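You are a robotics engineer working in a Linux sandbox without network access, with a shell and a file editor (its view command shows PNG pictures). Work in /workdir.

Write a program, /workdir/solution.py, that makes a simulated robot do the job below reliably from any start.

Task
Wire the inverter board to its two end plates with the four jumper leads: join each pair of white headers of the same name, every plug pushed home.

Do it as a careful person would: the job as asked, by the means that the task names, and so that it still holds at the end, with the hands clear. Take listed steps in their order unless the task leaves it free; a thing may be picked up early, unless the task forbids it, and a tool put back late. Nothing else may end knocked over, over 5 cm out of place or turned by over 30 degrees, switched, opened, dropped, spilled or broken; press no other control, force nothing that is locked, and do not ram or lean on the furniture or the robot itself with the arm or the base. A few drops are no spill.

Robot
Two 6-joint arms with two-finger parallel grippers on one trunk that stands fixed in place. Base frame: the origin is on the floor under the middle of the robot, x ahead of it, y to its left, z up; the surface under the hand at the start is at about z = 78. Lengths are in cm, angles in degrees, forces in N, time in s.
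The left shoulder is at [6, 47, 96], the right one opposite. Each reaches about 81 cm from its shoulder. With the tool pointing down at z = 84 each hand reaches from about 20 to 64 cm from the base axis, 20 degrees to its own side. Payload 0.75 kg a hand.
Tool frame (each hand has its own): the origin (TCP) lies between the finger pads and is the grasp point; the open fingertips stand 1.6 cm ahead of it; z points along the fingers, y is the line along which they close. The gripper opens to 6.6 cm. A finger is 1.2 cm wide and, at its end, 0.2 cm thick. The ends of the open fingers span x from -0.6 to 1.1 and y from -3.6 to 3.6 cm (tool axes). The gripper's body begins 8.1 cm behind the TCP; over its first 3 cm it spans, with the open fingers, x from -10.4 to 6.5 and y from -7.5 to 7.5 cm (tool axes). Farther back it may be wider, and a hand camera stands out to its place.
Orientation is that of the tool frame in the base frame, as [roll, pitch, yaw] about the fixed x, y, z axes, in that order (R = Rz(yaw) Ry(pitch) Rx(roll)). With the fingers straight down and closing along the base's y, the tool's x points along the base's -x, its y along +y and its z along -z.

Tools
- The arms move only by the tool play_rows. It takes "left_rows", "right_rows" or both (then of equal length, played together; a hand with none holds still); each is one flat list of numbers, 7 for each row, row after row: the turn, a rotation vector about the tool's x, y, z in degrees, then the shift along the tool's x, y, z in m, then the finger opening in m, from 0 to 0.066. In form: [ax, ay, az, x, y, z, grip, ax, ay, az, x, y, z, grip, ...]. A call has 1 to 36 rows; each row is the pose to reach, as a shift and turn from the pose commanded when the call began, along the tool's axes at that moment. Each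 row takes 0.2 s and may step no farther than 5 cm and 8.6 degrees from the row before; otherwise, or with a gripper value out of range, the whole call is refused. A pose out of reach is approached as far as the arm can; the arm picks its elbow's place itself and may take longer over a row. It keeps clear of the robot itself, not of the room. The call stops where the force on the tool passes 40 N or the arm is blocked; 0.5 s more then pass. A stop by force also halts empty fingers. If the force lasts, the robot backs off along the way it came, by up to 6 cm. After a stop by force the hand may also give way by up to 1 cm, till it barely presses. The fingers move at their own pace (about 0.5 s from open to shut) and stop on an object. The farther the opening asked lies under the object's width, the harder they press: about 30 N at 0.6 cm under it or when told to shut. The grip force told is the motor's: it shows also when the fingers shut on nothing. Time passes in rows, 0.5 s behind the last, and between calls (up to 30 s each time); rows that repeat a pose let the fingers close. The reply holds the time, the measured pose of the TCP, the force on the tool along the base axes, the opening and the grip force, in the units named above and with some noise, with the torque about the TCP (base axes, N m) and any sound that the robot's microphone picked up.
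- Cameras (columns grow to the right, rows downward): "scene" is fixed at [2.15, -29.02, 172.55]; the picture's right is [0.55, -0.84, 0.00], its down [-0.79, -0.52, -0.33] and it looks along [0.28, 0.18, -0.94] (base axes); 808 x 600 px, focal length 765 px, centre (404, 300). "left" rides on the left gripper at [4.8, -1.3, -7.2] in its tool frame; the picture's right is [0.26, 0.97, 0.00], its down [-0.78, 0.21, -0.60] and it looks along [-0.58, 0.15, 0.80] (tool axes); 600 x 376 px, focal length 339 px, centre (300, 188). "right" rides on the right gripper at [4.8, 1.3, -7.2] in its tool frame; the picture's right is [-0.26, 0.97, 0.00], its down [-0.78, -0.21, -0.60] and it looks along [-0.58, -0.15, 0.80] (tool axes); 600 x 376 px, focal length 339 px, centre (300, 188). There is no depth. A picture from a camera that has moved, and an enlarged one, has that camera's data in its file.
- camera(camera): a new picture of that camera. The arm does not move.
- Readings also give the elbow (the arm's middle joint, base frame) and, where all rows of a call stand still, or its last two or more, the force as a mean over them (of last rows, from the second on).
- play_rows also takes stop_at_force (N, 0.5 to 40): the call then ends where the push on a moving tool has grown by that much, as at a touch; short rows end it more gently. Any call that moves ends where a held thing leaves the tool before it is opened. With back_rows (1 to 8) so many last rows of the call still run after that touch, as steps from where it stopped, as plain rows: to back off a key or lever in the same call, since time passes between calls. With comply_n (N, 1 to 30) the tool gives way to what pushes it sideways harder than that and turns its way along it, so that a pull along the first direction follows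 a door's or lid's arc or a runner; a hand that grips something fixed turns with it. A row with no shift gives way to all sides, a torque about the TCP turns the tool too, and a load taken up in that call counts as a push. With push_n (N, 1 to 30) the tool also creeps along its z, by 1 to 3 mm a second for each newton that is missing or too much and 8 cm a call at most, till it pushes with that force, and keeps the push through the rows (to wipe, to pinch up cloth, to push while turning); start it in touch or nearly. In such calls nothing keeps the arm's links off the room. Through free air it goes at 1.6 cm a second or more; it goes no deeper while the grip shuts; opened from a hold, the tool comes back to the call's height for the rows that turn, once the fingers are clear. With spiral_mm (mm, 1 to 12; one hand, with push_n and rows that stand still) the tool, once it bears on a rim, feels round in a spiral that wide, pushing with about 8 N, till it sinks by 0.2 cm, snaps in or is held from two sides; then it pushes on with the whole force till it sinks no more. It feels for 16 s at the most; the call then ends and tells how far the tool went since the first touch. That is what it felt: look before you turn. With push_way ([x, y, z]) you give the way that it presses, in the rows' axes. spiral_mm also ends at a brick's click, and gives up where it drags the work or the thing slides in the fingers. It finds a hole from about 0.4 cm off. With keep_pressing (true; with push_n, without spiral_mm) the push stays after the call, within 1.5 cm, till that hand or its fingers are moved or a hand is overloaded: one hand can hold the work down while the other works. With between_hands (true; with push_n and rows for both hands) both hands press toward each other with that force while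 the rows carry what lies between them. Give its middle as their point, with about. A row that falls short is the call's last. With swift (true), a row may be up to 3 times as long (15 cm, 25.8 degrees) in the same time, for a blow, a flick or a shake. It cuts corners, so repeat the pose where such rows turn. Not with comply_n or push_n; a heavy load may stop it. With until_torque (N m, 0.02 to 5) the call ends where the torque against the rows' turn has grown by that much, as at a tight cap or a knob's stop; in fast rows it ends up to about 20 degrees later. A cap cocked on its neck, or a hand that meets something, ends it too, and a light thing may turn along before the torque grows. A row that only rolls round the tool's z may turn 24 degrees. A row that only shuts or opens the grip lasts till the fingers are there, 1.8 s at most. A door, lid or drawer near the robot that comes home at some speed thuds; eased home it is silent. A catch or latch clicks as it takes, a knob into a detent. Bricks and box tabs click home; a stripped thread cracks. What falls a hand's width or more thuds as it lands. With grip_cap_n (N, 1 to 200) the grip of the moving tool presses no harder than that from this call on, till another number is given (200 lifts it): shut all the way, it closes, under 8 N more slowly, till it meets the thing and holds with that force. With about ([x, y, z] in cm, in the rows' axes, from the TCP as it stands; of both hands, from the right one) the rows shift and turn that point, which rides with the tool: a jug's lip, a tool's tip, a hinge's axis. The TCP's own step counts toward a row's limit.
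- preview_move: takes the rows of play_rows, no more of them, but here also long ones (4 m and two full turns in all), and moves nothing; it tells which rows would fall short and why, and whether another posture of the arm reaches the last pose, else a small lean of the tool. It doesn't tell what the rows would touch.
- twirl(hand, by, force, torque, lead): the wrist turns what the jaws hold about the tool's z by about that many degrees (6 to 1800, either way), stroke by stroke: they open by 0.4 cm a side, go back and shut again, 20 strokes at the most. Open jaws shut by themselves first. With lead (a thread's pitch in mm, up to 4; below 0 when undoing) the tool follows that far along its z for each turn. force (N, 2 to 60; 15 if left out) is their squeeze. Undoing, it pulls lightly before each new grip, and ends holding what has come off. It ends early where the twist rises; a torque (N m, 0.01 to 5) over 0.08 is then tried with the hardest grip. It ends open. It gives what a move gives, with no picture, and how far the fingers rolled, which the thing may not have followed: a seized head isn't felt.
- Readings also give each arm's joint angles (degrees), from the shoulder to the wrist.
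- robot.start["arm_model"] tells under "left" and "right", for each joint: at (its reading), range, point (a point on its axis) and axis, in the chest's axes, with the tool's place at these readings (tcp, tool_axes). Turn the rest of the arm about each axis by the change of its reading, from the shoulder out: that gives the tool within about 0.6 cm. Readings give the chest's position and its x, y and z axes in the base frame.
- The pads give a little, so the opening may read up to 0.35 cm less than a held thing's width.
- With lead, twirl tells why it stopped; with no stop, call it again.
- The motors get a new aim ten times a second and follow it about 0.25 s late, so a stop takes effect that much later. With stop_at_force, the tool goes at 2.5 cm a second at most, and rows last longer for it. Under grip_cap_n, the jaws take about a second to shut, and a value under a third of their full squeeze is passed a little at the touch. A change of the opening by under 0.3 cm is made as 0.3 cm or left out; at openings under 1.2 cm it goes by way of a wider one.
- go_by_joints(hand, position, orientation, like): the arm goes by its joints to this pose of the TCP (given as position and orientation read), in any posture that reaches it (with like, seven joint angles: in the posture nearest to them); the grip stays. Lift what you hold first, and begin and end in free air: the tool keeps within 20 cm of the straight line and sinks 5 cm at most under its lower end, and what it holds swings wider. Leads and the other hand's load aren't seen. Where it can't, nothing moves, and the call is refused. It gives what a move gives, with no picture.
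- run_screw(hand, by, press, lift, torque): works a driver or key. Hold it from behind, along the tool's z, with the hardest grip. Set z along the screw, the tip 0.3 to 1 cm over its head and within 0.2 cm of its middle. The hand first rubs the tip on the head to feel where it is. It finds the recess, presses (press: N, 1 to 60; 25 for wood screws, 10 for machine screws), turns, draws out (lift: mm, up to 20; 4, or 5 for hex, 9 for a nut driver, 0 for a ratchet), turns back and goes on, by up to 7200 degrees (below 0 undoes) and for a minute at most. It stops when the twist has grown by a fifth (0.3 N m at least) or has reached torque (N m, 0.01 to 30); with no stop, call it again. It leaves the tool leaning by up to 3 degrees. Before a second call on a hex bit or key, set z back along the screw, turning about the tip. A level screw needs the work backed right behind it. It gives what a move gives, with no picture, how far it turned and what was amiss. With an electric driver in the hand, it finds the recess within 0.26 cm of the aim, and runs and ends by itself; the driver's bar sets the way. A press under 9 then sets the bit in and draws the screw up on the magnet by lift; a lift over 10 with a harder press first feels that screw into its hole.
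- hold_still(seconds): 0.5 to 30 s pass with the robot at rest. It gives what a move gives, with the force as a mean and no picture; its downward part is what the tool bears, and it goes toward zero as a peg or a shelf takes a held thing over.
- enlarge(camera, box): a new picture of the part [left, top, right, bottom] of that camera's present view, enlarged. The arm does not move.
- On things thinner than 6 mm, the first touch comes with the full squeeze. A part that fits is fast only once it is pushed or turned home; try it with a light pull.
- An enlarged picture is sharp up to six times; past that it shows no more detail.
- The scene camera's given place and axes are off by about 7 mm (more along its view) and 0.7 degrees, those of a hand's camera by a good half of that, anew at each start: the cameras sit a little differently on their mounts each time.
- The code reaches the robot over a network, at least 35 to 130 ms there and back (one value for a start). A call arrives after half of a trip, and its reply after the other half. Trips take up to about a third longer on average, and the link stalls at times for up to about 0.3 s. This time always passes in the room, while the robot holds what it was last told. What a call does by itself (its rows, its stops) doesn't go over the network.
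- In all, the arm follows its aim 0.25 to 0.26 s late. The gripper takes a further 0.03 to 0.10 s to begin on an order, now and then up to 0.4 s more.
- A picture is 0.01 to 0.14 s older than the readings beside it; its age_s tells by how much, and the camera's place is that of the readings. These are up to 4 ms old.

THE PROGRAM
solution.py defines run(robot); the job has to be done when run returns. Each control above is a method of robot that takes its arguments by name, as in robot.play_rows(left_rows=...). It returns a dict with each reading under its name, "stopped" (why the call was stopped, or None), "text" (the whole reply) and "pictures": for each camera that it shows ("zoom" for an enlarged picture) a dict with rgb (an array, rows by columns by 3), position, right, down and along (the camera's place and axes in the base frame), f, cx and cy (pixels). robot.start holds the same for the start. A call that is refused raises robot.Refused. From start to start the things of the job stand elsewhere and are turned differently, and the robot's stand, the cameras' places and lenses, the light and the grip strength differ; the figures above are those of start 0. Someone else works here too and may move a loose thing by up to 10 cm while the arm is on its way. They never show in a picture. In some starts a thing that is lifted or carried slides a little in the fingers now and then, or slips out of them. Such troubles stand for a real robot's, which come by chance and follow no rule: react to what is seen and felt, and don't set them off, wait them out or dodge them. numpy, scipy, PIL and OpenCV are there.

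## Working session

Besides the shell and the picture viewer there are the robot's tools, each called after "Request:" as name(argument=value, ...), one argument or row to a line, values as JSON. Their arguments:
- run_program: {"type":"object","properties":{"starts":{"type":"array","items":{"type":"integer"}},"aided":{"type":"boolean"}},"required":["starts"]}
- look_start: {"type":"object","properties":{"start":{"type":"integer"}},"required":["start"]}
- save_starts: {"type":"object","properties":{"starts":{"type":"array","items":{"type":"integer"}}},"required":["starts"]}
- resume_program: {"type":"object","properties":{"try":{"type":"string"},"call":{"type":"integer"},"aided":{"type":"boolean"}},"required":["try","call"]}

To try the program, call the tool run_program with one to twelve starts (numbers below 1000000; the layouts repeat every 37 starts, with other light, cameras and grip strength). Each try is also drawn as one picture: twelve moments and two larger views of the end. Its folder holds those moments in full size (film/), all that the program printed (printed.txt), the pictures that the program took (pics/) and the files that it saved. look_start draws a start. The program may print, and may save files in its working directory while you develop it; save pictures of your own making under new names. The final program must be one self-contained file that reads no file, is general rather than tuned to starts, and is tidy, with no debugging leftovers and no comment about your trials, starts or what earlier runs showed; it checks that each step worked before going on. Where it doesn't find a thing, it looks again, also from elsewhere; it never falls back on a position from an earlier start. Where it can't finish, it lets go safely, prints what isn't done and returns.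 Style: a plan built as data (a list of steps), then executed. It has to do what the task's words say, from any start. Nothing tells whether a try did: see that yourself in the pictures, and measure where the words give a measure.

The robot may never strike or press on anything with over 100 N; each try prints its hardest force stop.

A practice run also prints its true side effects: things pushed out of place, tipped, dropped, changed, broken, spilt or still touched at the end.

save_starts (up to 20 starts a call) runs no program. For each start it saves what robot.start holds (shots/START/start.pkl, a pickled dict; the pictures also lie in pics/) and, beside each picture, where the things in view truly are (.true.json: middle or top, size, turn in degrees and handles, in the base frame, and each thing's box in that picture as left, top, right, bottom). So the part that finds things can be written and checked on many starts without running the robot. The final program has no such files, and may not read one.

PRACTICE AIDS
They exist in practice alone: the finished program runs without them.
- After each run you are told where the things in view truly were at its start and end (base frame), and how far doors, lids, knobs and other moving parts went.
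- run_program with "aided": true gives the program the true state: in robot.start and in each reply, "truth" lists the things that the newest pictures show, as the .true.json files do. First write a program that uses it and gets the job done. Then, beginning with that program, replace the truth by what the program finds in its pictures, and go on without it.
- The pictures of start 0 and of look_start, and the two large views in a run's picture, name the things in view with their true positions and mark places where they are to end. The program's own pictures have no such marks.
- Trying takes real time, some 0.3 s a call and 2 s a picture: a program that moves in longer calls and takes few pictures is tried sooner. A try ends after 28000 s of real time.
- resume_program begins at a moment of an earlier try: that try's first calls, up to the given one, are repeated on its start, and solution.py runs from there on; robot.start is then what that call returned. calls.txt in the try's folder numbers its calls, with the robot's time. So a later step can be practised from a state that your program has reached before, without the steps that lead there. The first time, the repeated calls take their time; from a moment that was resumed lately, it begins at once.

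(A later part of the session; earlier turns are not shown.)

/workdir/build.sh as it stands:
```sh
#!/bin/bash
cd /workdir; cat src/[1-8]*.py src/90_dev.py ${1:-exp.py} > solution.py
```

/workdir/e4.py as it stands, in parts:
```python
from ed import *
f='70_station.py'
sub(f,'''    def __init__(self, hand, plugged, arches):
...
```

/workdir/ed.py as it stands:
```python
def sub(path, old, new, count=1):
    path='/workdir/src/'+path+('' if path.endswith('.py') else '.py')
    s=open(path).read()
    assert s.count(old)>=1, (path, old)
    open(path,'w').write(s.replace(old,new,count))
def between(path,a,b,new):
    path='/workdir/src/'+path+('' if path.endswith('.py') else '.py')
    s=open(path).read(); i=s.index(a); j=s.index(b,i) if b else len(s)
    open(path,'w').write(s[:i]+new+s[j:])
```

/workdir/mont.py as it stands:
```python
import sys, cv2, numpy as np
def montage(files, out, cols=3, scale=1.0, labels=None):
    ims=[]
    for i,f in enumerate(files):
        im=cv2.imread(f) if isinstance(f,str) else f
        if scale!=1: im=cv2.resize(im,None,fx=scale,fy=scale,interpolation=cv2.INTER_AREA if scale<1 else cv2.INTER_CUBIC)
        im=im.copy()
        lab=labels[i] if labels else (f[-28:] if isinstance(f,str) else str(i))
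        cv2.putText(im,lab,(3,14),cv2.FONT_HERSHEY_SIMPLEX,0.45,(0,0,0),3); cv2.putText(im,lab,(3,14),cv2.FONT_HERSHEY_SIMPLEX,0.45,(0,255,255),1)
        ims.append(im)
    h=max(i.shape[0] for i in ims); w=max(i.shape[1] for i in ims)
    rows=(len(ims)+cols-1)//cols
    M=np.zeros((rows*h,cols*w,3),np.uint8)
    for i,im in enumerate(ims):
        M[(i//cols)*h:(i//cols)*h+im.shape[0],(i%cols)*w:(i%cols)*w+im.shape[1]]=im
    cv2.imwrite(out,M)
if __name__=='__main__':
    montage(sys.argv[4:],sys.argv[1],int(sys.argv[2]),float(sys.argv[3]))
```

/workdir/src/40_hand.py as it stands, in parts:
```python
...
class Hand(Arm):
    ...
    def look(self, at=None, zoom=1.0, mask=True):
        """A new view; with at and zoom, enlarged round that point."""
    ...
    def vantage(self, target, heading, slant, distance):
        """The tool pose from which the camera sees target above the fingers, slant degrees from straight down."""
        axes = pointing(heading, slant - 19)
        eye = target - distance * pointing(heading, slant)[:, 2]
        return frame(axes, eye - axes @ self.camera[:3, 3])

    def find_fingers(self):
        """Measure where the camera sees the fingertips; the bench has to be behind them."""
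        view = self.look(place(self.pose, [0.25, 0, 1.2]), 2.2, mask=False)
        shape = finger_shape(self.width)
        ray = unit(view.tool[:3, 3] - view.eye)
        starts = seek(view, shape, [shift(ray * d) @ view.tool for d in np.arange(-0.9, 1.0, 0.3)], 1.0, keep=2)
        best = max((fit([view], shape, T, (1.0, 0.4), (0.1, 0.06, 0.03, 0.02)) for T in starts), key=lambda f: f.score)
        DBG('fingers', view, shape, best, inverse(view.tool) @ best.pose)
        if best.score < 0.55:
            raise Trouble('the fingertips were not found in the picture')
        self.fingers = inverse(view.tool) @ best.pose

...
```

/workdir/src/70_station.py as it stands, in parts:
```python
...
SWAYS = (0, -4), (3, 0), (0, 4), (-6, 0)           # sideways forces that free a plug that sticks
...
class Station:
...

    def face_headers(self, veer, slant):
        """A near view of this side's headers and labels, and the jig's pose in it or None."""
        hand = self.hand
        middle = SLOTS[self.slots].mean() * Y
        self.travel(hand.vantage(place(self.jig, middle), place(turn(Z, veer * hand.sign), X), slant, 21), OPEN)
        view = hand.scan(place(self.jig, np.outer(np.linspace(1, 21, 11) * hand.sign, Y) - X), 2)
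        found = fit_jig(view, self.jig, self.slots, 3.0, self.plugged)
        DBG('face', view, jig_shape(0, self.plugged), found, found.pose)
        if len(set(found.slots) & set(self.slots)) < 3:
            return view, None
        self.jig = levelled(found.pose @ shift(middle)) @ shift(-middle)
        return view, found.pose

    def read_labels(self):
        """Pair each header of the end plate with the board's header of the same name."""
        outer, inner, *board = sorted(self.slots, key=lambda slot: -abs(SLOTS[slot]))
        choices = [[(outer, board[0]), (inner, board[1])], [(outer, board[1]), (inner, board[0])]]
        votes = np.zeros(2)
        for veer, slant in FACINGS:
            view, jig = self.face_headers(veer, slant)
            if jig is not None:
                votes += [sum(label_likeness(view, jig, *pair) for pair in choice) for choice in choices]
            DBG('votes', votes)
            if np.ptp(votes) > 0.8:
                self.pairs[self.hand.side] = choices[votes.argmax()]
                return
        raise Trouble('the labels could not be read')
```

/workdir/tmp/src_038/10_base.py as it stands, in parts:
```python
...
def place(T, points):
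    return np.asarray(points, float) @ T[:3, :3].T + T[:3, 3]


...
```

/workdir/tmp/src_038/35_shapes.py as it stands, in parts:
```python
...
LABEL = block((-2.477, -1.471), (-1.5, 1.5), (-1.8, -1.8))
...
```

Request:
run_program(
  starts=[9,10,11,13,14,20,23,24,25,26],
)

```text
start 9: the program ran to its end; ended at 76 s after 67 calls; force stops 0; side effects: jumper a is still touched; picture: runs/041_start9/film.png
truly, at the start (base frame, cm): jumper lead middle [27.4, 9.9, 78.2]; white jumper plug middle [26.5, 20.4, 78.4], turned -175.0 degrees; white jumper plug middle [28.4, -0.5, 78.4], turned 5.0 degrees; jumper lead middle [27.2, -15.5, 78.2]; white jumper plug middle [27.3, -5.0, 78.4], turned 179.0 degrees; white jumper plug middle [27.0, -26.0, 78.4], turned -1.0 degrees; jumper lead middle [31.1, 10.3, 78.2]; white jumper plug middle [29.5, 20.7, 78.4], turned -171.0 degrees; white jumper plug middle [32.7, -0.1, 78.4], turned 9.0 degrees; jumper lead middle [34.8, -22.4, 78.2]; white jumper plug middle [32.0, -12.3, 78.4], turned -164.0 degrees; white jumper plug middle [37.7, -32.5, 78.4], turned 16.0 degrees; wiring chart middle [53.1, 6.5, 84.2], turned -90.0 degrees; terminal knob middle [57.7, 13.5, 79.1], turned -90.0 degrees; fan plate of the leaning inverter of the left stac middle [61.4, 11.1, 79.8], turned -90.0 degrees; terminal knob middle [58.5, -2.6, 79.1], turned -90.0 degrees
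truly, at the end (base frame, cm): jumper lead middle [27.4, 9.9, 78.2]; white jumper plug middle [26.5, 20.4, 78.4], turned -175.0 degrees; white jumper plug middle [28.4, -0.5, 78.4], turned 5.0 degrees; jumper lead middle [27.2, -15.5, 78.2]; white jumper plug middle [27.3, -5.0, 78.4], turned 179.0 degrees; white jumper plug middle [27.0, -26.0, 78.4], turned -1.0 degrees; jumper lead middle [38.7, 8.9, 84.0]; white jumper plug middle [38.8, 15.0, 81.2], turned -90.0 degrees; white jumper plug middle [35.6, 1.9, 79.0], turned -80.0 degrees; jumper lead middle [34.8, -22.4, 78.2]; white jumper plug middle [32.0, -12.3, 78.4], turned -164.0 degrees; white jumper plug middle [37.7, -32.5, 78.4], turned 16.0 degrees; wiring chart middle [53.1, 6.5, 84.2], turned -90.0 degrees; terminal knob middle [57.7, 13.5, 79.1], turned -90.0 degrees; ink pad middle [59.0, 23.8, 78.8], turned -90.0 degrees; fan plate of the leaning inverter of the left stac middle [61.4, 11.1, 79.8], turned -90.0 degrees
truly, parts that move: red rocker switch of the inverter in work turns from -11 (shut) to 11 (open) degrees: -11 at the start, -11 to -11 on the way, -11 at the end
at call 67 on.py", line 1711, in first_end
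    self.turn_to(self.stations[side]).first_end(self.pairs[side][number], begun.count(False), standpoint, self.round == 0)
  File "solution.py", line 1614, in first_end
    self.plug_in(slot)
  File "solution.py", line 1448, in plug_in
    self.plugged[slot] = self.push_in()
  File "solution.py", line 1391, in push_in
    for push in [(*sway, -12) for sway in SWAYS * stuck] + [(-pull, 0, -force)]:
TypeError: can't multiply sequence by non-int of type 'numpy.bool'

start 10: the program ran to its end; ended at 114 s after 105 calls; force stops 0; side effects: jumper b is still touched; picture: runs/041_start10/film.png
truly, at the start (base frame, cm): jumper lead middle [27.1, 5.5, 78.2]; white jumper plug middle [27.4, 16.0, 78.4], turned 178.0 degrees; white jumper plug middle [26.8, -5.0, 78.4], turned -2.0 degrees; jumper lead middle [29.4, -23.2, 78.2]; white jumper plug middle [29.9, -12.7, 78.4], turned 177.0 degrees; white jumper plug middle [28.8, -33.7, 78.4], turned -3.0 degrees; jumper lead middle [33.9, 6.9, 78.2]; white jumper plug middle [35.4, 17.2, 78.4], turned 171.0 degrees; white jumper plug middle [32.3, -3.5, 78.4], turned -9.0 degrees; jumper lead middle [35.4, -26.0, 78.2]; white jumper plug middle [33.5, -15.7, 78.4], turned -170.0 degrees; white jumper plug middle [37.3, -36.3, 78.4], turned 10.0 degrees; route card middle [53.8, -18.0, 78.1], turned -87.0 degrees; wiring chart middle [53.1, 1.5, 84.2], turned -90.0 degrees; red rocker switch of the inverter in work middle [61.8, -33.3, 79.8], turned to -11.0 degrees (shut -11.0, open 11.0); terminal knob middle [64.8, -18.4, 79.1], turned -89.0 degrees
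truly, at the end (base frame, cm): jumper lead middle [39.4, 4.9, 85.6]; white jumper plug middle [38.8, 10.0, 80.7], turned -90.0 degrees; white jumper plug middle [38.8, 0.0, 80.8], turned -90.0 degrees; jumper lead middle [29.4, -23.2, 78.2]; white jumper plug middle [29.9, -12.7, 78.4], turned 177.0 degrees; white jumper plug middle [28.8, -33.7, 78.4], turned -3.0 degrees; jumper lead middle [33.9, 6.9, 78.2]; white jumper plug middle [35.4, 17.2, 78.4], turned 171.0 degrees; white jumper plug middle [32.3, -3.5, 78.4], turned -9.0 degrees; jumper lead middle [35.4, -26.0, 78.2]; white jumper plug middle [33.5, -15.7, 78.4], turned -170.0 degrees; white jumper plug middle [37.3, -36.3, 78.4], turned 10.0 degrees; wiring chart middle [53.1, 1.5, 84.2], turned -90.0 degrees; terminal knob middle [58.5, -2.8, 79.1], turned -90.0 degrees; terminal knob middle [58.5, -7.6, 79.1], turned -90.0 degrees; route card middle [53.8, -18.0, 78.1], turned -87.0 degrees
truly, parts that move: red rocker switch of the inverter in work turns from -11 (shut) to 11 (open) degrees: -11 at the start, -11 to -11 on the way, -11 at the end
at call 105 , in attempt
    getattr(self, action)(*what)
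  File "solution.py", line 1719, in second_end
    self.turn_to(self.nearest(slot)).second_end(slot, first)
  File "solution.py", line 1661, in second_end
    self.plug_in(slot)
  File "solution.py", line 1448, in plug_in
    self.plugged[slot] = self.push_in()
  File "solution.py", line 1391, in push_in
    for push in [(*sway, -12) for sway in SWAYS * stuck] + [(-pull, 0, -force)]:
TypeError: can't multiply sequence by non-int of type 'numpy.bool'

start 11: the program ran to its end; ended at 92 s after 82 calls; force stops 0; side effects: jumper a is still touched; picture: runs/041_start11/film.png
truly, at the start (base frame, cm): jumper lead middle [26.3, 6.2, 78.2]; white jumper plug middle [26.8, 16.7, 78.4], turned 177.0 degrees; white jumper plug middle [25.8, -4.3, 78.4], turned -3.0 degrees; jumper lead middle [27.4, -25.7, 78.2]; white jumper plug middle [26.5, -15.3, 78.4], turned -175.0 degrees; white jumper plug middle [28.3, -36.2, 78.4], turned 5.0 degrees; jumper lead middle [32.9, 8.4, 78.2]; white jumper plug middle [31.9, 18.8, 78.4], turned -175.0 degrees; white jumper plug middle [33.9, -2.1, 78.4], turned 5.0 degrees; jumper lead middle [32.1, -24.0, 78.2]; white jumper plug middle [32.6, -13.5, 78.4], turned 177.0 degrees; white jumper plug middle [31.6, -34.4, 78.4], turned -3.0 degrees; wiring chart middle [53.1, 1.5, 84.2], turned -90.0 degrees; route card middle [53.8, -18.0, 78.1], turned -87.0 degrees; red rocker switch of the inverter in work middle [61.8, -33.3, 79.8], turned to -11.0 degrees (shut -11.0, open 11.0); outlet plate of the inverter in work middle [63.8, -36.5, 79.1], turned 90.0 degrees
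truly, at the end (base frame, cm): jumper lead middle [37.6, 3.8, 83.6]; white jumper plug middle [38.8, 10.0, 81.2], turned -90.0 degrees; white jumper plug middle [33.6, -3.6, 79.0], turned -91.0 degrees; jumper lead middle [27.4, -25.7, 78.2]; white jumper plug middle [26.5, -15.3, 78.4], turned -175.0 degrees; white jumper plug middle [28.3, -36.2, 78.4], turned 5.0 degrees; jumper lead middle [32.9, 8.4, 78.2]; white jumper plug middle [33.9, -2.1, 78.4], turned 5.0 degrees; jumper lead middle [32.1, -24.0, 78.2]; white jumper plug middle [32.6, -13.5, 78.4], turned 177.0 degrees; white jumper plug middle [31.6, -34.4, 78.4], turned -3.0 degrees; wiring chart middle [53.1, 1.5, 84.2], turned -90.0 degrees; ink pad middle [59.0, 18.8, 78.8], turned -90.0 degrees; fan plate of the leaning inverter of the left stac middle [61.4, 6.1, 79.8], turned -90.0 degrees; terminal knob middle [58.5, -2.8, 79.1], turned -90.0 degrees; fan rotor of the leaning inverter of the left stac middle [62.7, 6.1, 80.4], turned to 0.0 degrees (shut 0.0, open 360.0)
truly, parts that move: red rocker switch of the inverter in work turns from -11 (shut) to 11 (open) degrees: -11 at the start, -11 to -11 on the way, -11 at the end; fan rotor of the leaning inverter of the left stac turns from 0 (shut) to 360 (open) degrees: 0 at the start, 0 to 0 on the way, 0 at the end
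first_end ('left', 0): the fingertips were not found in the picture
at call 82 on.py", line 1711, in first_end
    self.turn_to(self.stations[side]).first_end(self.pairs[side][number], begun.count(False), standpoint, self.round == 0)
  File "solution.py", line 1614, in first_end
    self.plug_in(slot)
  File "solution.py", line 1448, in plug_in
    self.plugged[slot] = self.push_in()
  File "solution.py", line 1391, in push_in
    for push in [(*sway, -12) for sway in SWAYS * stuck] + [(-pull, 0, -force)]:
TypeError: can't multiply sequence by non-int of type 'numpy.bool'

start 13: the program ran to its end; ended at 82 s after 68 calls; force stops 0; side effects: jumper a is still touched; picture: runs/041_start13/film.png
truly, at the start (base frame, cm): jumper lead middle [31.0, 8.0, 78.2]; white jumper plug middle [30.2, 18.5, 78.4], turned -176.0 degrees; white jumper plug middle [31.7, -2.4, 78.4], turned 4.0 degrees; jumper lead middle [34.8, -10.5, 78.2]; white jumper plug middle [34.4, 0.0, 78.4], turned -178.0 degrees; white jumper plug middle [35.1, -21.0, 78.4], turned 2.0 degrees; jumper lead middle [36.6, 14.3, 78.2]; white jumper plug middle [38.3, 24.6, 78.4], turned 171.0 degrees; white jumper plug middle [34.9, 3.9, 78.4], turned -9.0 degrees; jumper lead middle [38.5, -17.5, 78.2]; white jumper plug middle [36.5, -7.2, 78.4], turned -169.0 degrees; white jumper plug middle [40.6, -27.8, 78.4], turned 11.0 degrees; route card middle [58.8, -13.0, 78.1], turned -87.0 degrees; wiring chart middle [58.1, 6.5, 84.2], turned -90.0 degrees; red rocker switch of the inverter in work middle [66.8, -28.3, 79.8], turned to -11.0 degrees (shut -11.0, open 11.0); terminal knob middle [62.8, 13.4, 79.1], turned -90.0 degrees
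truly, at the end (base frame, cm): jumper lead middle [31.0, 8.0, 78.2]; white jumper plug middle [30.2, 18.5, 78.4], turned -176.0 degrees; white jumper plug middle [31.7, -2.4, 78.4], turned 4.0 degrees; jumper lead middle [34.8, -10.5, 78.2]; white jumper plug middle [34.4, 0.0, 78.4], turned -178.0 degrees; white jumper plug middle [35.1, -21.0, 78.4], turned 2.0 degrees; jumper lead middle [43.8, 9.0, 84.0]; white jumper plug middle [43.8, 15.0, 81.2], turned -90.0 degrees; white jumper plug middle [40.7, 2.1, 79.0], turned -78.0 degrees; jumper lead middle [38.5, -17.5, 78.2]; white jumper plug middle [36.5, -7.2, 78.4], turned -169.0 degrees; white jumper plug middle [40.6, -27.8, 78.4], turned 11.0 degrees; wiring chart middle [58.1, 6.5, 84.2], turned -90.0 degrees; terminal knob middle [62.8, 13.4, 79.1], turned -90.0 degrees; ink pad middle [64.0, 23.8, 78.8], turned -90.0 degrees; fan plate of the leaning inverter of the left stac middle [66.4, 11.0, 79.8], turned -90.0 degrees
truly, parts that move: red rocker switch of the inverter in work turns from -11 (shut) to 11 (open) degrees: -11 at the start, -11 to -11 on the way, -11 at the end
at call 68 on.py", line 1711, in first_end
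    self.turn_to(self.stations[side]).first_end(self.pairs[side][number], begun.count(False), standpoint, self.round == 0)
  File "solution.py", line 1614, in first_end
    self.plug_in(slot)
  File "solution.py", line 1448, in plug_in
    self.plugged[slot] = self.push_in()
  File "solution.py", line 1391, in push_in
    for push in [(*sway, -12) for sway in SWAYS * stuck] + [(-pull, 0, -force)]:
TypeError: can't multiply sequence by non-int of type 'numpy.bool'

start 14: the program ran to its end; ended at 77 s after 70 calls; force stops 0; side effects: jumper a is still touched; picture: runs/041_start14/film.png
truly, at the start (base frame, cm): jumper lead middle [38.1, 15.4, 78.2]; white jumper plug middle [39.5, 25.8, 78.4], turned 172.0 degrees; white jumper plug middle [36.7, 5.0, 78.4], turned -8.0 degrees; jumper lead middle [41.4, -14.5, 78.2]; white jumper plug middle [41.2, -4.0, 78.4], turned -179.0 degrees; white jumper plug middle [41.6, -25.0, 78.4], turned 1.0 degrees; jumper lead middle [41.4, 19.3, 78.2]; white jumper plug middle [41.5, 29.8, 78.4], turned 180.0 degrees; white jumper plug middle [41.3, 8.9, 78.4], turned 0.0 degrees; jumper lead middle [43.0, -8.8, 78.2]; white jumper plug middle [41.7, 1.7, 78.4], turned -173.0 degrees; white jumper plug middle [44.2, -19.2, 78.4], turned 7.0 degrees; route card middle [63.8, -8.0, 78.1], turned -87.0 degrees; red rocker switch of the inverter in work middle [71.8, -23.3, 79.8], turned to -11.0 degrees (shut -11.0, open 11.0); wiring chart middle [63.1, 11.5, 84.2], turned -90.0 degrees; outlet plate of the inverter in work middle [73.8, -26.5, 79.1], turned 90.0 degrees
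truly, at the end (base frame, cm): jumper lead middle [38.1, 15.4, 78.2]; white jumper plug middle [39.5, 25.8, 78.4], turned 172.0 degrees; white jumper plug middle [36.7, 5.0, 78.4], turned -8.0 degrees; jumper lead middle [41.4, -14.5, 78.2]; white jumper plug middle [41.2, -4.0, 78.4], turned -179.0 degrees; white jumper plug middle [41.6, -25.0, 78.4], turned 1.0 degrees; jumper lead middle [48.8, 14.0, 83.9]; white jumper plug middle [48.8, 20.0, 81.1], turned -90.0 degrees; white jumper plug middle [45.6, 7.0, 79.0], turned -75.0 degrees; jumper lead middle [43.0, -8.8, 78.2]; white jumper plug middle [41.7, 1.7, 78.4], turned -173.0 degrees; white jumper plug middle [44.2, -19.2, 78.4], turned 7.0 degrees; wiring chart middle [63.1, 11.5, 84.2], turned -90.0 degrees; terminal knob middle [67.8, 18.4, 79.1], turned -90.0 degrees; terminal knob middle [67.8, 13.6, 79.1], turned -90.0 degrees; ink pad middle [69.0, 28.8, 78.8], turned -90.0 degrees
truly, parts that move: red rocker switch of the inverter in work turns from -11 (shut) to 11 (open) degrees: -11 at the start, -11 to -11 on the way, -11 at the end
at call 70 on.py", line 1711, in first_end
    self.turn_to(self.stations[side]).first_end(self.pairs[side][number], begun.count(False), standpoint, self.round == 0)
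  File "solution.py", line 1614, in first_end
    self.plug_in(slot)
  File "solution.py", line 1448, in plug_in
    self.plugged[slot] = self.push_in()
  File "solution.py", line 1391, in push_in
    for push in [(*sway, -12) for sway in SWAYS * stuck] + [(-pull, 0, -force)]:
TypeError: can't multiply sequence by non-int of type 'numpy.bool'

start 20: the program ran to its end; ended at 80 s after 68 calls; force stops 0; side effects: jumper a is still touched; picture: runs/041_start20/film.png
truly, at the start (base frame, cm): jumper lead middle [35.7, 12.5, 78.2]; white jumper plug middle [35.5, 23.0, 78.4], turned -179.0 degrees; white jumper plug middle [35.9, 2.1, 78.4], turned 1.0 degrees; jumper lead middle [42.1, -20.0, 78.4]; white jumper plug middle [39.8, -9.7, 78.4], turned -168.0 degrees; white jumper plug middle [44.3, -30.2, 78.4], turned 12.0 degrees; jumper lead middle [39.7, 15.5, 78.2]; white jumper plug middle [39.5, 26.0, 78.4], turned -179.0 degrees; white jumper plug middle [40.0, 5.0, 78.4], turned 1.0 degrees; jumper lead middle [41.6, -13.8, 78.2]; white jumper plug middle [42.3, -3.4, 78.4], turned 176.0 degrees; white jumper plug middle [41.0, -24.3, 78.4], turned -2.0 degrees
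truly, at the end (base frame, cm): jumper lead middle [35.7, 12.5, 78.2]; white jumper plug middle [35.5, 23.0, 78.4], turned -179.0 degrees; white jumper plug middle [35.9, 2.1, 78.4], turned 1.0 degrees; jumper lead middle [42.1, -20.0, 78.4]; white jumper plug middle [39.8, -9.7, 78.4], turned -168.0 degrees; white jumper plug middle [44.3, -30.2, 78.4], turned 12.0 degrees; jumper lead middle [48.9, 13.6, 84.1]; white jumper plug middle [48.8, 20.0, 81.2], turned -90.0 degrees; white jumper plug middle [47.1, 5.3, 79.8], turned -72.0 degrees; jumper lead middle [41.6, -13.8, 78.2]; white jumper plug middle [42.3, -3.4, 78.4], turned 176.0 degrees; white jumper plug middle [41.0, -24.3, 78.4], turned -2.0 degrees; wiring chart middle [63.1, 11.5, 84.2], turned -90.0 degrees; terminal knob middle [67.8, 18.4, 79.1], turned -90.0 degrees; ink pad middle [69.0, 28.8, 78.8], turned -90.0 degrees; fan plate of the leaning inverter of the left stac middle [71.4, 16.0, 79.8], turned -90.0 degrees
truly, parts that move: red rocker switch of the inverter in work turns from -11 (shut) to 11 (open) degrees: -11 at the start, -11 to -11 on the way, -11 at the end
at call 68 on.py", line 1711, in first_end
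    self.turn_to(self.stations[side]).first_end(self.pairs[side][number], begun.count(False), standpoint, self.round == 0)
  File "solution.py", line 1614, in first_end
    self.plug_in(slot)
  File "solution.py", line 1448, in plug_in
    self.plugged[slot] = self.push_in()
  File "solution.py", line 1391, in push_in
    for push in [(*sway, -12) for sway in SWAYS * stuck] + [(-pull, 0, -force)]:
TypeError: can't multiply sequence by non-int of type 'numpy.bool'

start 23: the program ran to its end; ended at 80 s after 63 calls; force stops 0; side effects: jumper a is still touched; picture: runs/041_start23/film.png
truly, at the start (base frame, cm): jumper lead middle [36.6, 12.4, 78.2]; white jumper plug middle [37.4, 22.9, 78.4], turned 175.0 degrees; white jumper plug middle [35.7, 2.0, 78.4], turned -5.0 degrees; jumper lead middle [43.6, -10.0, 78.4]; white jumper plug middle [40.1, -0.1, 78.4], turned -159.0 degrees; white jumper plug middle [46.6, -20.0, 78.4], turned 14.0 degrees; jumper lead middle [42.4, 20.3, 78.2]; white jumper plug middle [43.4, 30.8, 78.4], turned 175.0 degrees; white jumper plug middle [41.5, 9.9, 78.4], turned -5.0 degrees; jumper lead middle [42.6, -5.0, 78.2]; white jumper plug middle [43.5, 5.4, 78.4], turned 176.0 degrees; white jumper plug middle [41.9, -15.5, 78.4], turned -2.0 degrees; route card middle [63.8, -3.0, 78.1], turned -87.0 degrees; wiring chart middle [63.1, 16.5, 84.2], turned -90.0 degrees; terminal knob middle [67.8, 23.4, 79.1], turned -90.0 degrees; red rocker switch of the inverter in work middle [71.8, -18.3, 79.8], turned to -11.0 degrees (shut -11.0, open 11.0)
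truly, at the end (base frame, cm): jumper lead middle [48.2, 19.0, 84.0]; white jumper plug middle [48.8, 25.0, 81.1], turned -90.0 degrees; white jumper plug middle [45.0, 11.9, 79.0], turned -88.0 degrees; jumper lead middle [43.6, -10.0, 78.4]; white jumper plug middle [40.1, -0.1, 78.4], turned -159.0 degrees; white jumper plug middle [46.6, -20.0, 78.4], turned 14.0 degrees; jumper lead middle [42.4, 20.3, 78.2]; white jumper plug middle [43.4, 30.8, 78.4], turned 175.0 degrees; white jumper plug middle [41.5, 9.9, 78.4], turned -5.0 degrees; jumper lead middle [42.6, -5.0, 78.2]; white jumper plug middle [43.5, 5.4, 78.4], turned 176.0 degrees; white jumper plug middle [41.9, -15.5, 78.4], turned -2.0 degrees; wiring chart middle [63.1, 16.5, 84.2], turned -90.0 degrees; terminal knob middle [67.8, 23.4, 79.1], turned -90.0 degrees; ink pad middle [69.0, 33.8, 78.8], turned -90.0 degrees; fan plate of the leaning inverter of the left stac middle [71.4, 21.0, 79.8], turned -90.0 degrees
truly, parts that move: red rocker switch of the inverter in work turns from -11 (shut) to 11 (open) degrees: -11 at the start, -11 to -11 on the way, -11 at the end
at call 63 on.py", line 1711, in first_end
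    self.turn_to(self.stations[side]).first_end(self.pairs[side][number], begun.count(False), standpoint, self.round == 0)
  File "solution.py", line 1614, in first_end
    self.plug_in(slot)
  File "solution.py", line 1448, in plug_in
    self.plugged[slot] = self.push_in()
  File "solution.py", line 1391, in push_in
    for push in [(*sway, -12) for sway in SWAYS * stuck] + [(-pull, 0, -force)]:
TypeError: can't multiply sequence by non-int of type 'numpy.bool'

start 24: the program ran to its end; ended at 106 s after 94 calls; force stops 0; side effects: jumper a is still touched; picture: runs/041_start24/film.png
truly, at the start (base frame, cm): jumper lead middle [31.0, 8.9, 78.2]; white jumper plug middle [37.5, 16.9, 78.4], turned 151.0 degrees; white jumper plug middle [22.4, 3.1, 78.4], turned -66.0 degrees; jumper lead middle [29.2, -28.0, 78.2]; white jumper plug middle [26.2, -17.9, 78.4], turned -164.0 degrees; white jumper plug middle [32.1, -38.0, 78.4], turned 16.0 degrees; jumper lead middle [32.5, 3.0, 78.3]; white jumper plug middle [31.1, 13.3, 78.4], turned -165.0 degrees; white jumper plug middle [32.1, -7.4, 78.4], turned -7.0 degrees; jumper lead middle [34.9, -23.4, 78.2]; white jumper plug middle [33.6, -13.0, 78.4], turned -173.0 degrees; white jumper plug middle [36.3, -33.8, 78.4], turned 7.0 degrees; wiring chart middle [53.1, 1.5, 84.2], turned -90.0 degrees; terminal knob middle [57.7, 8.5, 79.1], turned -90.0 degrees; terminal knob middle [57.7, 3.7, 79.1], turned -90.0 degrees; route card middle [53.8, -18.0, 78.1], turned -87.0 degrees
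truly, at the end (base frame, cm): jumper lead middle [38.2, 4.8, 83.4]; white jumper plug middle [38.9, 10.0, 81.1], turned -90.0 degrees; white jumper plug middle [32.5, 2.4, 78.8], turned -113.0 degrees; jumper lead middle [29.2, -28.0, 78.2]; white jumper plug middle [26.2, -17.9, 78.4], turned -164.0 degrees; white jumper plug middle [32.1, -38.0, 78.4], turned 16.0 degrees; jumper lead middle [31.3, 2.0, 78.2]; white jumper plug middle [30.9, 12.4, 78.4], turned -177.0 degrees; white jumper plug middle [31.8, -8.5, 78.4], turned 3.0 degrees; jumper lead middle [34.9, -23.4, 78.2]; white jumper plug middle [33.6, -13.0, 78.4], turned -173.0 degrees; white jumper plug middle [36.3, -33.8, 78.4], turned 7.0 degrees; wiring chart middle [53.1, 1.5, 84.2], turned -90.0 degrees; terminal knob middle [57.7, 8.5, 79.1], turned -90.0 degrees; terminal knob middle [57.7, 3.7, 79.1], turned -90.0 degrees; ink pad middle [59.0, 18.8, 78.8], turned -90.0 degrees
truly, parts that move: red rocker switch of the inverter in work turns from -11 (shut) to 11 (open) degrees: -11 at the start, -11 to -11 on the way, -11 at the end
survey ('left',): the labels could not be read
at call 94 on.py", line 1711, in first_end
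    self.turn_to(self.stations[side]).first_end(self.pairs[side][number], begun.count(False), standpoint, self.round == 0)
  File "solution.py", line 1614, in first_end
    self.plug_in(slot)
  File "solution.py", line 1448, in plug_in
    self.plugged[slot] = self.push_in()
  File "solution.py", line 1391, in push_in
    for push in [(*sway, -12) for sway in SWAYS * stuck] + [(-pull, 0, -force)]:
TypeError: can't multiply sequence by non-int of type 'numpy.bool'

start 25: the program ran to its end; ended at 79 s after 70 calls; force stops 0; side effects: jumper a is still touched; picture: runs/041_start25/film.png
truly, at the start (base frame, cm): jumper lead middle [33.7, 12.6, 78.2]; white jumper plug middle [35.7, 22.9, 78.4], turned 169.0 degrees; white jumper plug middle [31.8, 2.3, 78.4], turned -11.0 degrees; jumper lead middle [33.4, -1.2, 78.2]; white jumper plug middle [34.5, 9.2, 78.4], turned 174.0 degrees; white jumper plug middle [32.4, -11.7, 78.4], turned -6.0 degrees; jumper lead middle [39.0, 15.1, 78.2]; white jumper plug middle [39.1, 25.6, 78.4], turned 180.0 degrees; white jumper plug middle [39.0, 4.7, 78.4], turned 0.0 degrees; jumper lead middle [37.7, -14.0, 78.2]; white jumper plug middle [36.2, -3.6, 78.4], turned -172.0 degrees; white jumper plug middle [39.2, -24.4, 78.4], turned 8.0 degrees; wiring chart middle [58.1, 11.5, 84.2], turned -90.0 degrees; terminal knob middle [62.8, 18.4, 79.1], turned -90.0 degrees; fan plate of the leaning inverter of the left stac middle [66.4, 16.0, 79.8], turned -90.0 degrees; terminal knob middle [63.5, 2.4, 79.1], turned -90.0 degrees
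truly, at the end (base frame, cm): jumper lead middle [42.8, 14.3, 84.0]; white jumper plug middle [43.8, 20.0, 81.2], turned -90.0 degrees; white jumper plug middle [38.9, 7.6, 79.0], turned -91.0 degrees; jumper lead middle [33.4, -1.2, 78.2]; white jumper plug middle [34.5, 9.2, 78.4], turned 174.0 degrees; white jumper plug middle [32.4, -11.7, 78.4], turned -6.0 degrees; jumper lead middle [39.1, 15.1, 78.2]; white jumper plug middle [39.1, 25.6, 78.4], turned 180.0 degrees; white jumper plug middle [39.1, 4.7, 78.4], turned -1.0 degrees; jumper lead middle [37.7, -14.0, 78.2]; white jumper plug middle [36.2, -3.6, 78.4], turned -172.0 degrees; white jumper plug middle [39.2, -24.4, 78.4], turned 8.0 degrees; wiring chart middle [58.1, 11.5, 84.2], turned -90.0 degrees; terminal knob middle [62.8, 18.4, 79.1], turned -90.0 degrees; ink pad middle [64.0, 28.8, 78.8], turned -90.0 degrees; fan plate of the leaning inverter of the left stac middle [66.4, 16.0, 79.8], turned -90.0 degrees
truly, parts that move: red rocker switch of the inverter in work turns from -11 (shut) to 11 (open) degrees: -11 at the start, -11 to -11 on the way, -11 at the end
at call 70 on.py", line 1711, in first_end
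    self.turn_to(self.stations[side]).first_end(self.pairs[side][number], begun.count(False), standpoint, self.round == 0)
  File "solution.py", line 1614, in first_end
    self.plug_in(slot)
  File "solution.py", line 1448, in plug_in
    self.plugged[slot] = self.push_in()
  File "solution.py", line 1391, in push_in
    for push in [(*sway, -12) for sway in SWAYS * stuck] + [(-pull, 0, -force)]:
TypeError: can't multiply sequence by non-int of type 'numpy.bool'

start 26: the program ran to its end; ended at 82 s after 66 calls; force stops 0; side effects: jumper a is still touched; picture: runs/041_start26/film.png
truly, at the start (base frame, cm): jumper lead middle [27.5, 6.7, 78.2]; white jumper plug middle [27.8, 17.2, 78.4], turned 179.0 degrees; white jumper plug middle [27.3, -3.7, 78.4], turned -1.0 degrees; jumper lead middle [27.2, -22.2, 78.2]; white jumper plug middle [25.9, -11.8, 78.4], turned -173.0 degrees; white jumper plug middle [28.6, -32.6, 78.4], turned 7.0 degrees; jumper lead middle [33.5, 6.6, 78.2]; white jumper plug middle [33.3, 17.0, 78.4], turned -174.0 degrees; white jumper plug middle [32.7, -3.9, 78.4], turned -8.0 degrees; jumper lead middle [34.0, -23.1, 78.2]; white jumper plug middle [30.7, -13.2, 78.4], turned -162.0 degrees; white jumper plug middle [37.3, -33.1, 78.4], turned 18.0 degrees; route card middle [53.8, -18.0, 78.1], turned -87.0 degrees; wiring chart middle [53.1, 1.5, 84.2], turned -90.0 degrees; red rocker switch of the inverter in work middle [61.8, -33.3, 79.8], turned to -11.0 degrees (shut -11.0, open 11.0); terminal knob middle [57.7, 8.5, 79.1], turned -90.0 degrees
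truly, at the end (base frame, cm): jumper lead middle [38.4, 4.0, 84.0]; white jumper plug middle [38.8, 10.0, 80.9], turned -90.0 degrees; white jumper plug middle [35.6, -3.3, 79.0], turned -88.0 degrees; jumper lead middle [27.2, -22.2, 78.2]; white jumper plug middle [25.9, -11.8, 78.4], turned -173.0 degrees; white jumper plug middle [28.6, -32.6, 78.4], turned 7.0 degrees; jumper lead middle [33.5, 6.6, 78.2]; white jumper plug middle [33.3, 17.0, 78.4], turned -174.0 degrees; white jumper plug middle [32.7, -3.9, 78.4], turned -8.0 degrees; jumper lead middle [34.0, -23.1, 78.2]; white jumper plug middle [30.7, -13.2, 78.4], turned -162.0 degrees; white jumper plug middle [37.3, -33.1, 78.4], turned 18.0 degrees; wiring chart middle [53.1, 1.5, 84.2], turned -90.0 degrees; terminal knob middle [57.7, 8.5, 79.1], turned -90.0 degrees; ink pad middle [59.0, 18.8, 78.8], turned -90.0 degrees; fan plate of the leaning inverter of the left stac middle [61.4, 6.1, 79.8], turned -90.0 degrees
truly, parts that move: red rocker switch of the inverter in work turns from -11 (shut) to 11 (open) degrees: -11 at the start, -11 to -11 on the way, -11 at the end
at call 66 on.py", line 1711, in first_end
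    self.turn_to(self.stations[side]).first_end(self.pairs[side][number], begun.count(False), standpoint, self.round == 0)
  File "solution.py", line 1614, in first_end
    self.plug_in(slot)
  File "solution.py", line 1448, in plug_in
    self.plugged[slot] = self.push_in()
  File "solution.py", line 1391, in push_in
    for push in [(*sway, -12) for sway in SWAYS * stuck] + [(-pull, 0, -force)]:
TypeError: can't multiply sequence by non-int of type 'numpy.bool'
```

```bash
cd /workdir && cat > tmp/e.py <<'EOF'
from ed import *
sub('74_plug',"for sway in SWAYS * stuck]","for sway in SWAYS if stuck]")
EOF
PYTHONPATH=. python3 tmp/e.py; ./build.sh; grep -h "fingers" runs/041_*/trace.txt | cut -c1-80; head -22 runs/041_start24/trace.txt | cut -c1-110; f=$(ls runs/041_start11/dbg_*fingers.jpg); g=$(ls runs/041_start24/dbg_*face.jpg | head -4); python3 mont.py tmp/m.jpg 2 1.0 $f; python3 mont.py tmp/m2.jpg 2 0.55 $g
```

```text
[41] fingers 0.97 [-0.58  0.41  0.35 -0.18 -0.11  0.2 ]
[36] fingers 0.34 [ 0.27 -0.06  0.74 -0.03  0.02 -0.04]
[49] fingers 0.75 [ 1.22  0.01 -1.    0.2  -0.57 -0.11]
[37] fingers 0.96 [-0.4   0.35 -0.24 -0.18 -0.42  0.48]
[41] fingers 0.97 [ 0.51 -0.13 -0.37 -0.15 -0.16  0.07]
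[37] fingers 0.97 [ 0.56  0.15 -0.81 -0.01 -0.38  0.19]
[32] fingers 0.97 [ 0.07  0.04 -0.51 -0.1  -0.29  0.17]
[66] fingers 0.89 [-0.3  -0.25  0.57  0.06 -0.32  0.38]
[37] fingers 0.91 [-0.07 -0.18 -0.23  0.11 -0.52  0.15]
[37] fingers 0.96 [-0.33  0.16  0.43  0.1  -0.31  0.12]
[36] fingers 0.83 [ 0.42 -0.07 -0.01  0.17 -0.68  0.85]
[7] jig 0.98 [41.3  -8.07 80.11  0.21  0.73  4.33]
[11] face 0.98 [40.52 -7.49 80.23 -0.78  0.56  4.39]
[11] votes [0. 0.]
[15] face 0.97 [40.36 -7.68 80.02 -0.21  0.75  4.39]
[15] votes [-0.52 -0.37]
[19] face 0.99 [40.51 -7.2  80.43 -1.09 -0.35  4.13]
[19] votes [-0.52 -0.37]
[23] face 0.95 [40.25 -7.58 79.9   0.45  0.31  4.34]
[23] votes [-0.52 -0.37]
survey ('left',): the labels could not be read
[23] TROUBLE the labels could not be read
[29] jig 0.98 [41.28 -8.07 80.13  0.21  0.86  4.3 ]
[33] face 0.98 [40.51 -7.48 80.2  -0.8   0.66  4.37]
[33] votes [0. 0.]
[37] face 0.97 [40.36 -7.68 80.03 -0.19  0.7   4.41]
[37] votes [-0.48 -0.31]
[41] face 0.98 [40.55 -7.16 80.44 -1.08 -0.36  4.29]
[41] votes [ 0.43 -1.48]
[48] jig 0.90 [39.34 -6.79 82.1   3.19 -1.04 -0.28]
[52] face 0.97 [37.04 -6.88 81.3   3.83  0.98 -0.33]
[52] votes [0. 0.]
[56] face 0.83 [37.9  -7.15 81.81  3.84  0.1  -1.03]
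```

View /workdir/tmp/m.jpg

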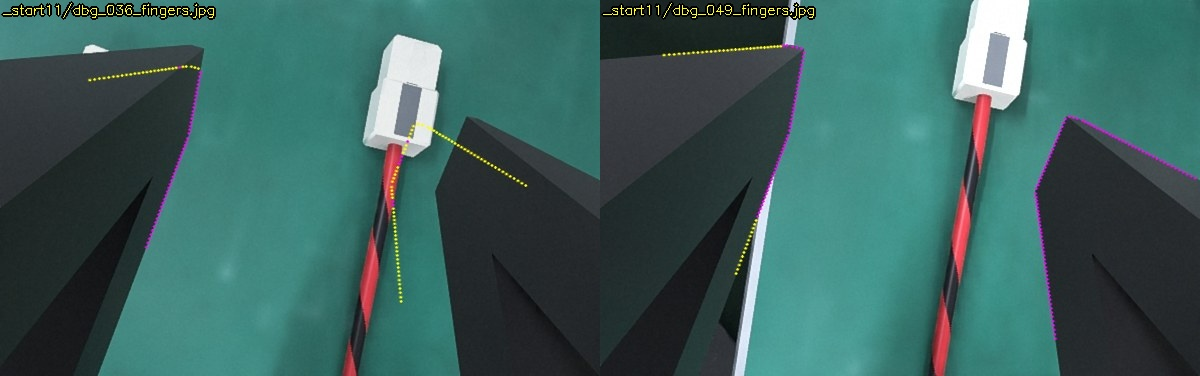

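View /workdir/tmp/m2.jpg

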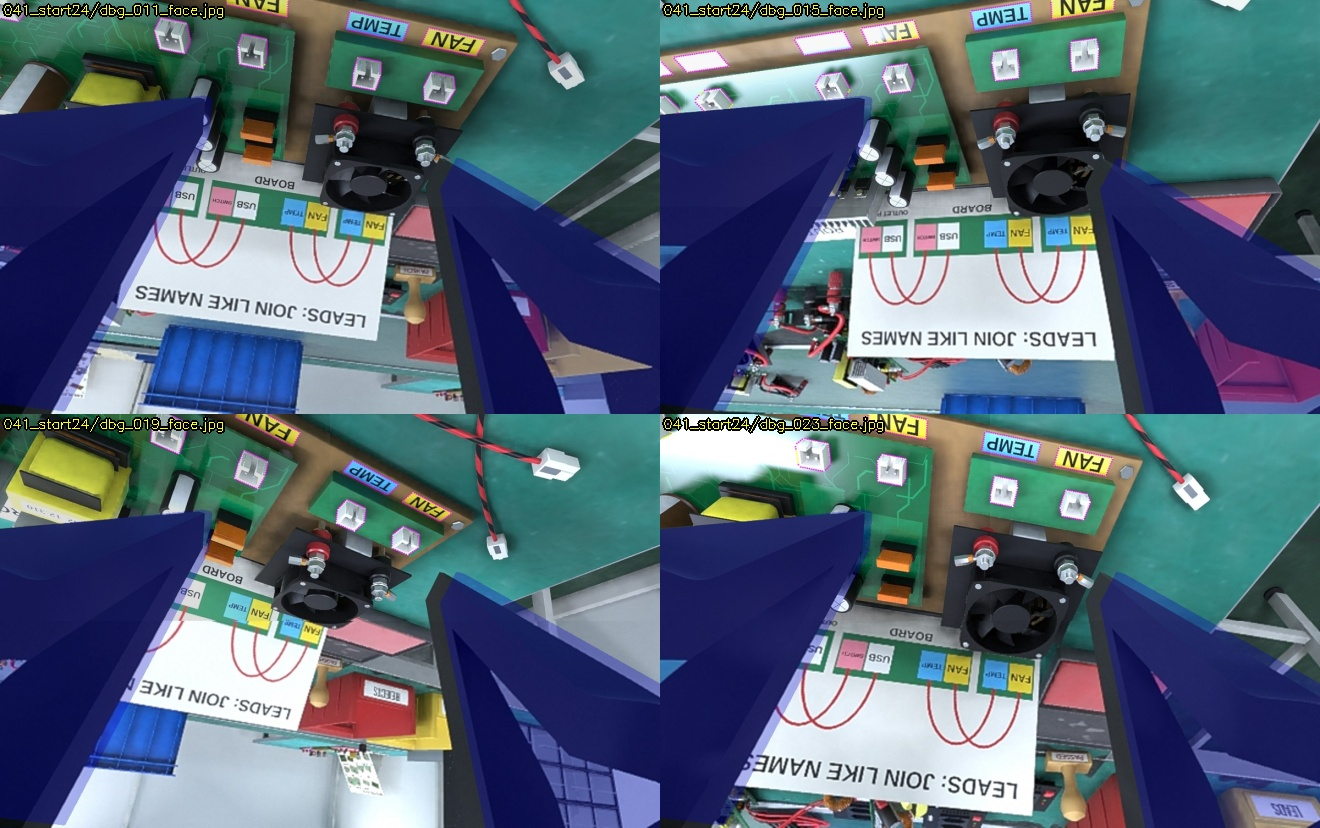

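```bash
cd /workdir && cat > tmp/e.py <<'EOF'
from ed import *
sub('40_hand',"view = self.look(place(self.pose, [0.25, 0, 1.2]), 2.2, mask=False)","view = self.look(place(self.pose, [0.25, 0, 1.2]), 1.8, mask=False)")
sub('40_hand',"for d in np.arange(-0.9, 1.0, 0.3)], 1.0, keep=2)","for d in np.arange(-1.8, 1.9, 0.3)], 2.0, keep=3)")
sub('40_hand','''"""Measure where the camera sees the fingertips; the bench has to be behind them."""''','''"""Measure where the camera sees the fingertips."""''')
sub('70_station','''    def face_headers(self, veer, slant):
        """A near view of this side's headers and labels, and the jig's pose in it or None."""''','''    def face_headers(self, veer, slant, aim=(0, 0, 0)):
        """A near view of this side's headers and labels, and the jig's pose in it or None."""''')
sub('70_station',"hand.vantage(place(self.jig, middle), place","hand.vantage(place(self.jig, middle + aim), place")
sub('70_station',"view, jig = self.face_headers(veer, slant)\n","view, jig = self.face_headers(veer, slant, 0.8 * LABEL.mean(0))\n")
EOF
PYTHONPATH=. python3 tmp/e.py; ./build.sh; cat lib.py | head -50
```

```text
import glob,pickle,sys
exec(''.join(open(f).read() for f in sorted(glob.glob('/workdir/src/[1-8]*.py'))+['/workdir/src/90_dev.py']))
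from mont import montage
def load(run): return pickle.load(open(f'/workdir/runs/{run}/log.pkl','rb'))
def tagged(log,tag): return [r for t,r in log if t==tag]
def rectify(view,x0,x1,y0,y1,z=78.15,k=30):
    ys=np.arange(y1,y0,-1/k); xs=np.arange(x1,x0,-1/k)
    P=np.stack(np.broadcast_arrays(xs[:,None],ys[None,:],z),-1)
    return lookup(view.rgb,view.pixels(P))[:,:,::-1].clip(0,255).astype(np.uint8)
def decoded(r):
    r=dict(r)
    if 'pictures' in r:
        r['pictures']={c:{**p,'rgb':(cv2.imdecode(p['rgb'],1)[:,:,::-1].copy() if np.ndim(p['rgb'])<3 else p['rgb'])} for c,p in r['pictures'].items()}
    return r
class End(Exception): pass
class Replay:
    """plays a log back; after call n the next reply is that of call n+1"""
    class Refused(Exception): pass
    def __init__(s,run,n=0):
        s.log=load(run); s.start=s.log[0][1]; s.calls=[r for t,r in s.log[1:] if isinstance(r,dict) and 'call' in r]; s.n=n; s.tag=''
    def __getattr__(s,name):
        def call(**kw):
            if s.n>=len(s.calls): raise End()
            r=s.calls[s.n]; s.n+=1
            if r['name']!=name: raise End(f'call {s.n}: {r["name"]} != {name}')
            return decoded(r)
        return call
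    def hand(s,side,n):
        """a Hand as it stood after call n"""
        h=Hand(s,side); r=[c for c in s.calls[:n] if side+'_position' in c]
        if r: h.read(r[-1]); h.aim=h.q.copy()
        s.n=n
        return h
def scatter(panels,name,cols=3,size=(420,300)):
    """panels: list of (title, [(x,y,colour,line)])"""
    ims=[]
    for title,series in panels:
        W,H=size; im=np.full((H,W,3),255,np.uint8)
        xs=np.concatenate([np.ravel(s[0]) for s in series]); ys=np.concatenate([np.ravel(s[1]) for s in series])
        x0,x1,y0,y1=np.nanmin(xs),np.nanmax(xs)+1e-9,np.nanmin(ys),np.nanmax(ys)+1e-9
        P=lambda x,y:(int(45+(x-x0)/(x1-x0)*(W-55)),int(H-22-(y-y0)/(y1-y0)*(H-45)))
        if x0<0<x1: cv2.line(im,P(0,y0),P(0,y1),(200,200,200))
        if y0<0<y1: cv2.line(im,P(x0,0),P(x1,0),(200,200,200))
        for k,s in enumerate(series):
            col=[(200,0,0),(0,0,220),(0,150,0),(0,0,0),(200,0,200),(0,160,220)][k%6]
            pts=[P(x,y) for x,y in zip(s[0],s[1]) if np.isfinite(x+y)]
            for p in pts: cv2.circle(im,p,2,col,-1)
            if len(s)>2: cv2.polylines(im,[np.array(pts)],False,col)
        for t,p in ((title,(50,14)),(f'{x0:.2f}',(40,H-5)),(f'{x1:.2f}',(W-50,H-5)),(f'{y0:.2f}',(0,H-24)),(f'{y1:.2f}',(0,28))): cv2.putText(im,t,p,0,0.42,(0,0,0),1)
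        ims.append(im)
```

Request:
run_program(
  starts=[11,24],
)

```text
start 11: the program ran to its end; ended at 588 s after 545 calls; force stops 0; side effects: none; picture: runs/042_start11/film.png
truly, at the start (base frame, cm): jumper lead middle [26.3, 6.2, 78.2]; white jumper plug middle [26.8, 16.7, 78.4], turned 177.0 degrees; white jumper plug middle [25.8, -4.3, 78.4], turned -3.0 degrees; jumper lead middle [27.4, -25.7, 78.2]; white jumper plug middle [26.5, -15.3, 78.4], turned -175.0 degrees; white jumper plug middle [28.3, -36.2, 78.4], turned 5.0 degrees; jumper lead middle [32.9, 8.4, 78.2]; white jumper plug middle [31.9, 18.8, 78.4], turned -175.0 degrees; white jumper plug middle [33.9, -2.1, 78.4], turned 5.0 degrees; jumper lead middle [32.1, -24.0, 78.2]; white jumper plug middle [32.6, -13.5, 78.4], turned 177.0 degrees; white jumper plug middle [31.6, -34.4, 78.4], turned -3.0 degrees; wiring chart middle [53.1, 1.5, 84.2], turned -90.0 degrees; route card middle [53.8, -18.0, 78.1], turned -87.0 degrees; red rocker switch of the inverter in work middle [61.8, -33.3, 79.8], turned to -11.0 degrees (shut -11.0, open 11.0); outlet plate of the inverter in work middle [63.8, -36.5, 79.1], turned 90.0 degrees
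truly, at the end (base frame, cm): jumper lead middle [39.4, 1.0, 85.6]; white jumper plug middle [38.8, 6.0, 80.7], turned -90.0 degrees; white jumper plug middle [38.8, -4.0, 80.7], turned -90.0 degrees; jumper lead middle [39.7, -21.0, 85.5]; white jumper plug middle [38.8, -16.0, 80.7], turned -89.0 degrees; white jumper plug middle [38.8, -26.0, 80.7], turned -89.0 degrees; jumper lead middle [39.5, 5.0, 85.5]; white jumper plug middle [38.8, 10.0, 80.8], turned -89.0 degrees; white jumper plug middle [38.8, 0.0, 80.7], turned -89.0 degrees; jumper lead middle [39.6, -17.0, 85.6]; white jumper plug middle [38.8, -12.0, 80.7], turned -90.0 degrees; white jumper plug middle [38.8, -22.0, 80.7], turned -90.0 degrees; ink pad middle [59.0, 18.8, 78.8], turned -90.0 degrees; red rocker switch of the inverter in work middle [61.8, -33.3, 79.8], turned to -11.0 degrees (shut -11.0, open 11.0)
truly, parts that move: red rocker switch of the inverter in work turns from -11 (shut) to 11 (open) degrees: -11 at the start, -11 to -11 on the way, -11 at the end; fan rotor of the leaning inverter of the left stac turns from 0 (shut) to 360 (open) degrees: 0 at the start, 0 to 0 on the way, 0 at the end
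survey ('left',): the labels could not be read

start 24: the program ran to its end; ended at 794 s after 625 calls; force stops 0; side effects: none; picture: runs/042_start24/film.png
truly, at the start (base frame, cm): jumper lead middle [31.0, 8.9, 78.2]; white jumper plug middle [37.5, 16.9, 78.4], turned 151.0 degrees; white jumper plug middle [22.4, 3.1, 78.4], turned -66.0 degrees; jumper lead middle [29.2, -28.0, 78.2]; white jumper plug middle [26.2, -17.9, 78.4], turned -164.0 degrees; white jumper plug middle [32.1, -38.0, 78.4], turned 16.0 degrees; jumper lead middle [32.5, 3.0, 78.3]; white jumper plug middle [31.1, 13.3, 78.4], turned -165.0 degrees; white jumper plug middle [32.1, -7.4, 78.4], turned -7.0 degrees; jumper lead middle [34.9, -23.4, 78.2]; white jumper plug middle [33.6, -13.0, 78.4], turned -173.0 degrees; white jumper plug middle [36.3, -33.8, 78.4], turned 7.0 degrees; wiring chart middle [53.1, 1.5, 84.2], turned -90.0 degrees; terminal knob middle [57.7, 8.5, 79.1], turned -90.0 degrees; terminal knob middle [57.7, 3.7, 79.1], turned -90.0 degrees; route card middle [53.8, -18.0, 78.1], turned -87.0 degrees
truly, at the end (base frame, cm): jumper lead middle [39.7, 4.7, 85.5]; white jumper plug middle [38.8, 10.0, 80.7], turned -90.0 degrees; white jumper plug middle [38.8, 0.0, 80.7], turned -90.0 degrees; jumper lead middle [39.5, -20.9, 85.6]; white jumper plug middle [38.8, -16.0, 80.8], turned -90.0 degrees; white jumper plug middle [38.8, -26.0, 80.8], turned -90.0 degrees; jumper lead middle [39.4, 1.0, 85.6]; white jumper plug middle [38.8, 6.0, 80.7], turned -89.0 degrees; white jumper plug middle [38.8, -4.0, 80.8], turned -90.0 degrees; jumper lead middle [39.4, -16.9, 85.5]; white jumper plug middle [38.8, -12.0, 80.7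], turned -90.0 degrees; white jumper plug middle [38.8, -22.0, 80.7], turned -89.0 degrees; ink pad middle [59.0, 18.8, 78.8], turned -90.0 degrees; wiring chart middle [53.1, 1.5, 84.2], turned -90.0 degrees; terminal knob middle [57.7, 8.5, 79.1], turned -90.0 degrees
truly, parts that move: red rocker switch of the inverter in work turns from -11 (shut) to 11 (open) degrees: -11 at the start, -11 to -11 on the way, -11 at the end
second_end ('left', 0): the lead's free plug was not found before the jig
second_end ('right', 0): the plug is not where it was seen
second_end ('right', 1): the plug is not where it was seen
second_end ('right', 1): the plug is not where it was seen
```

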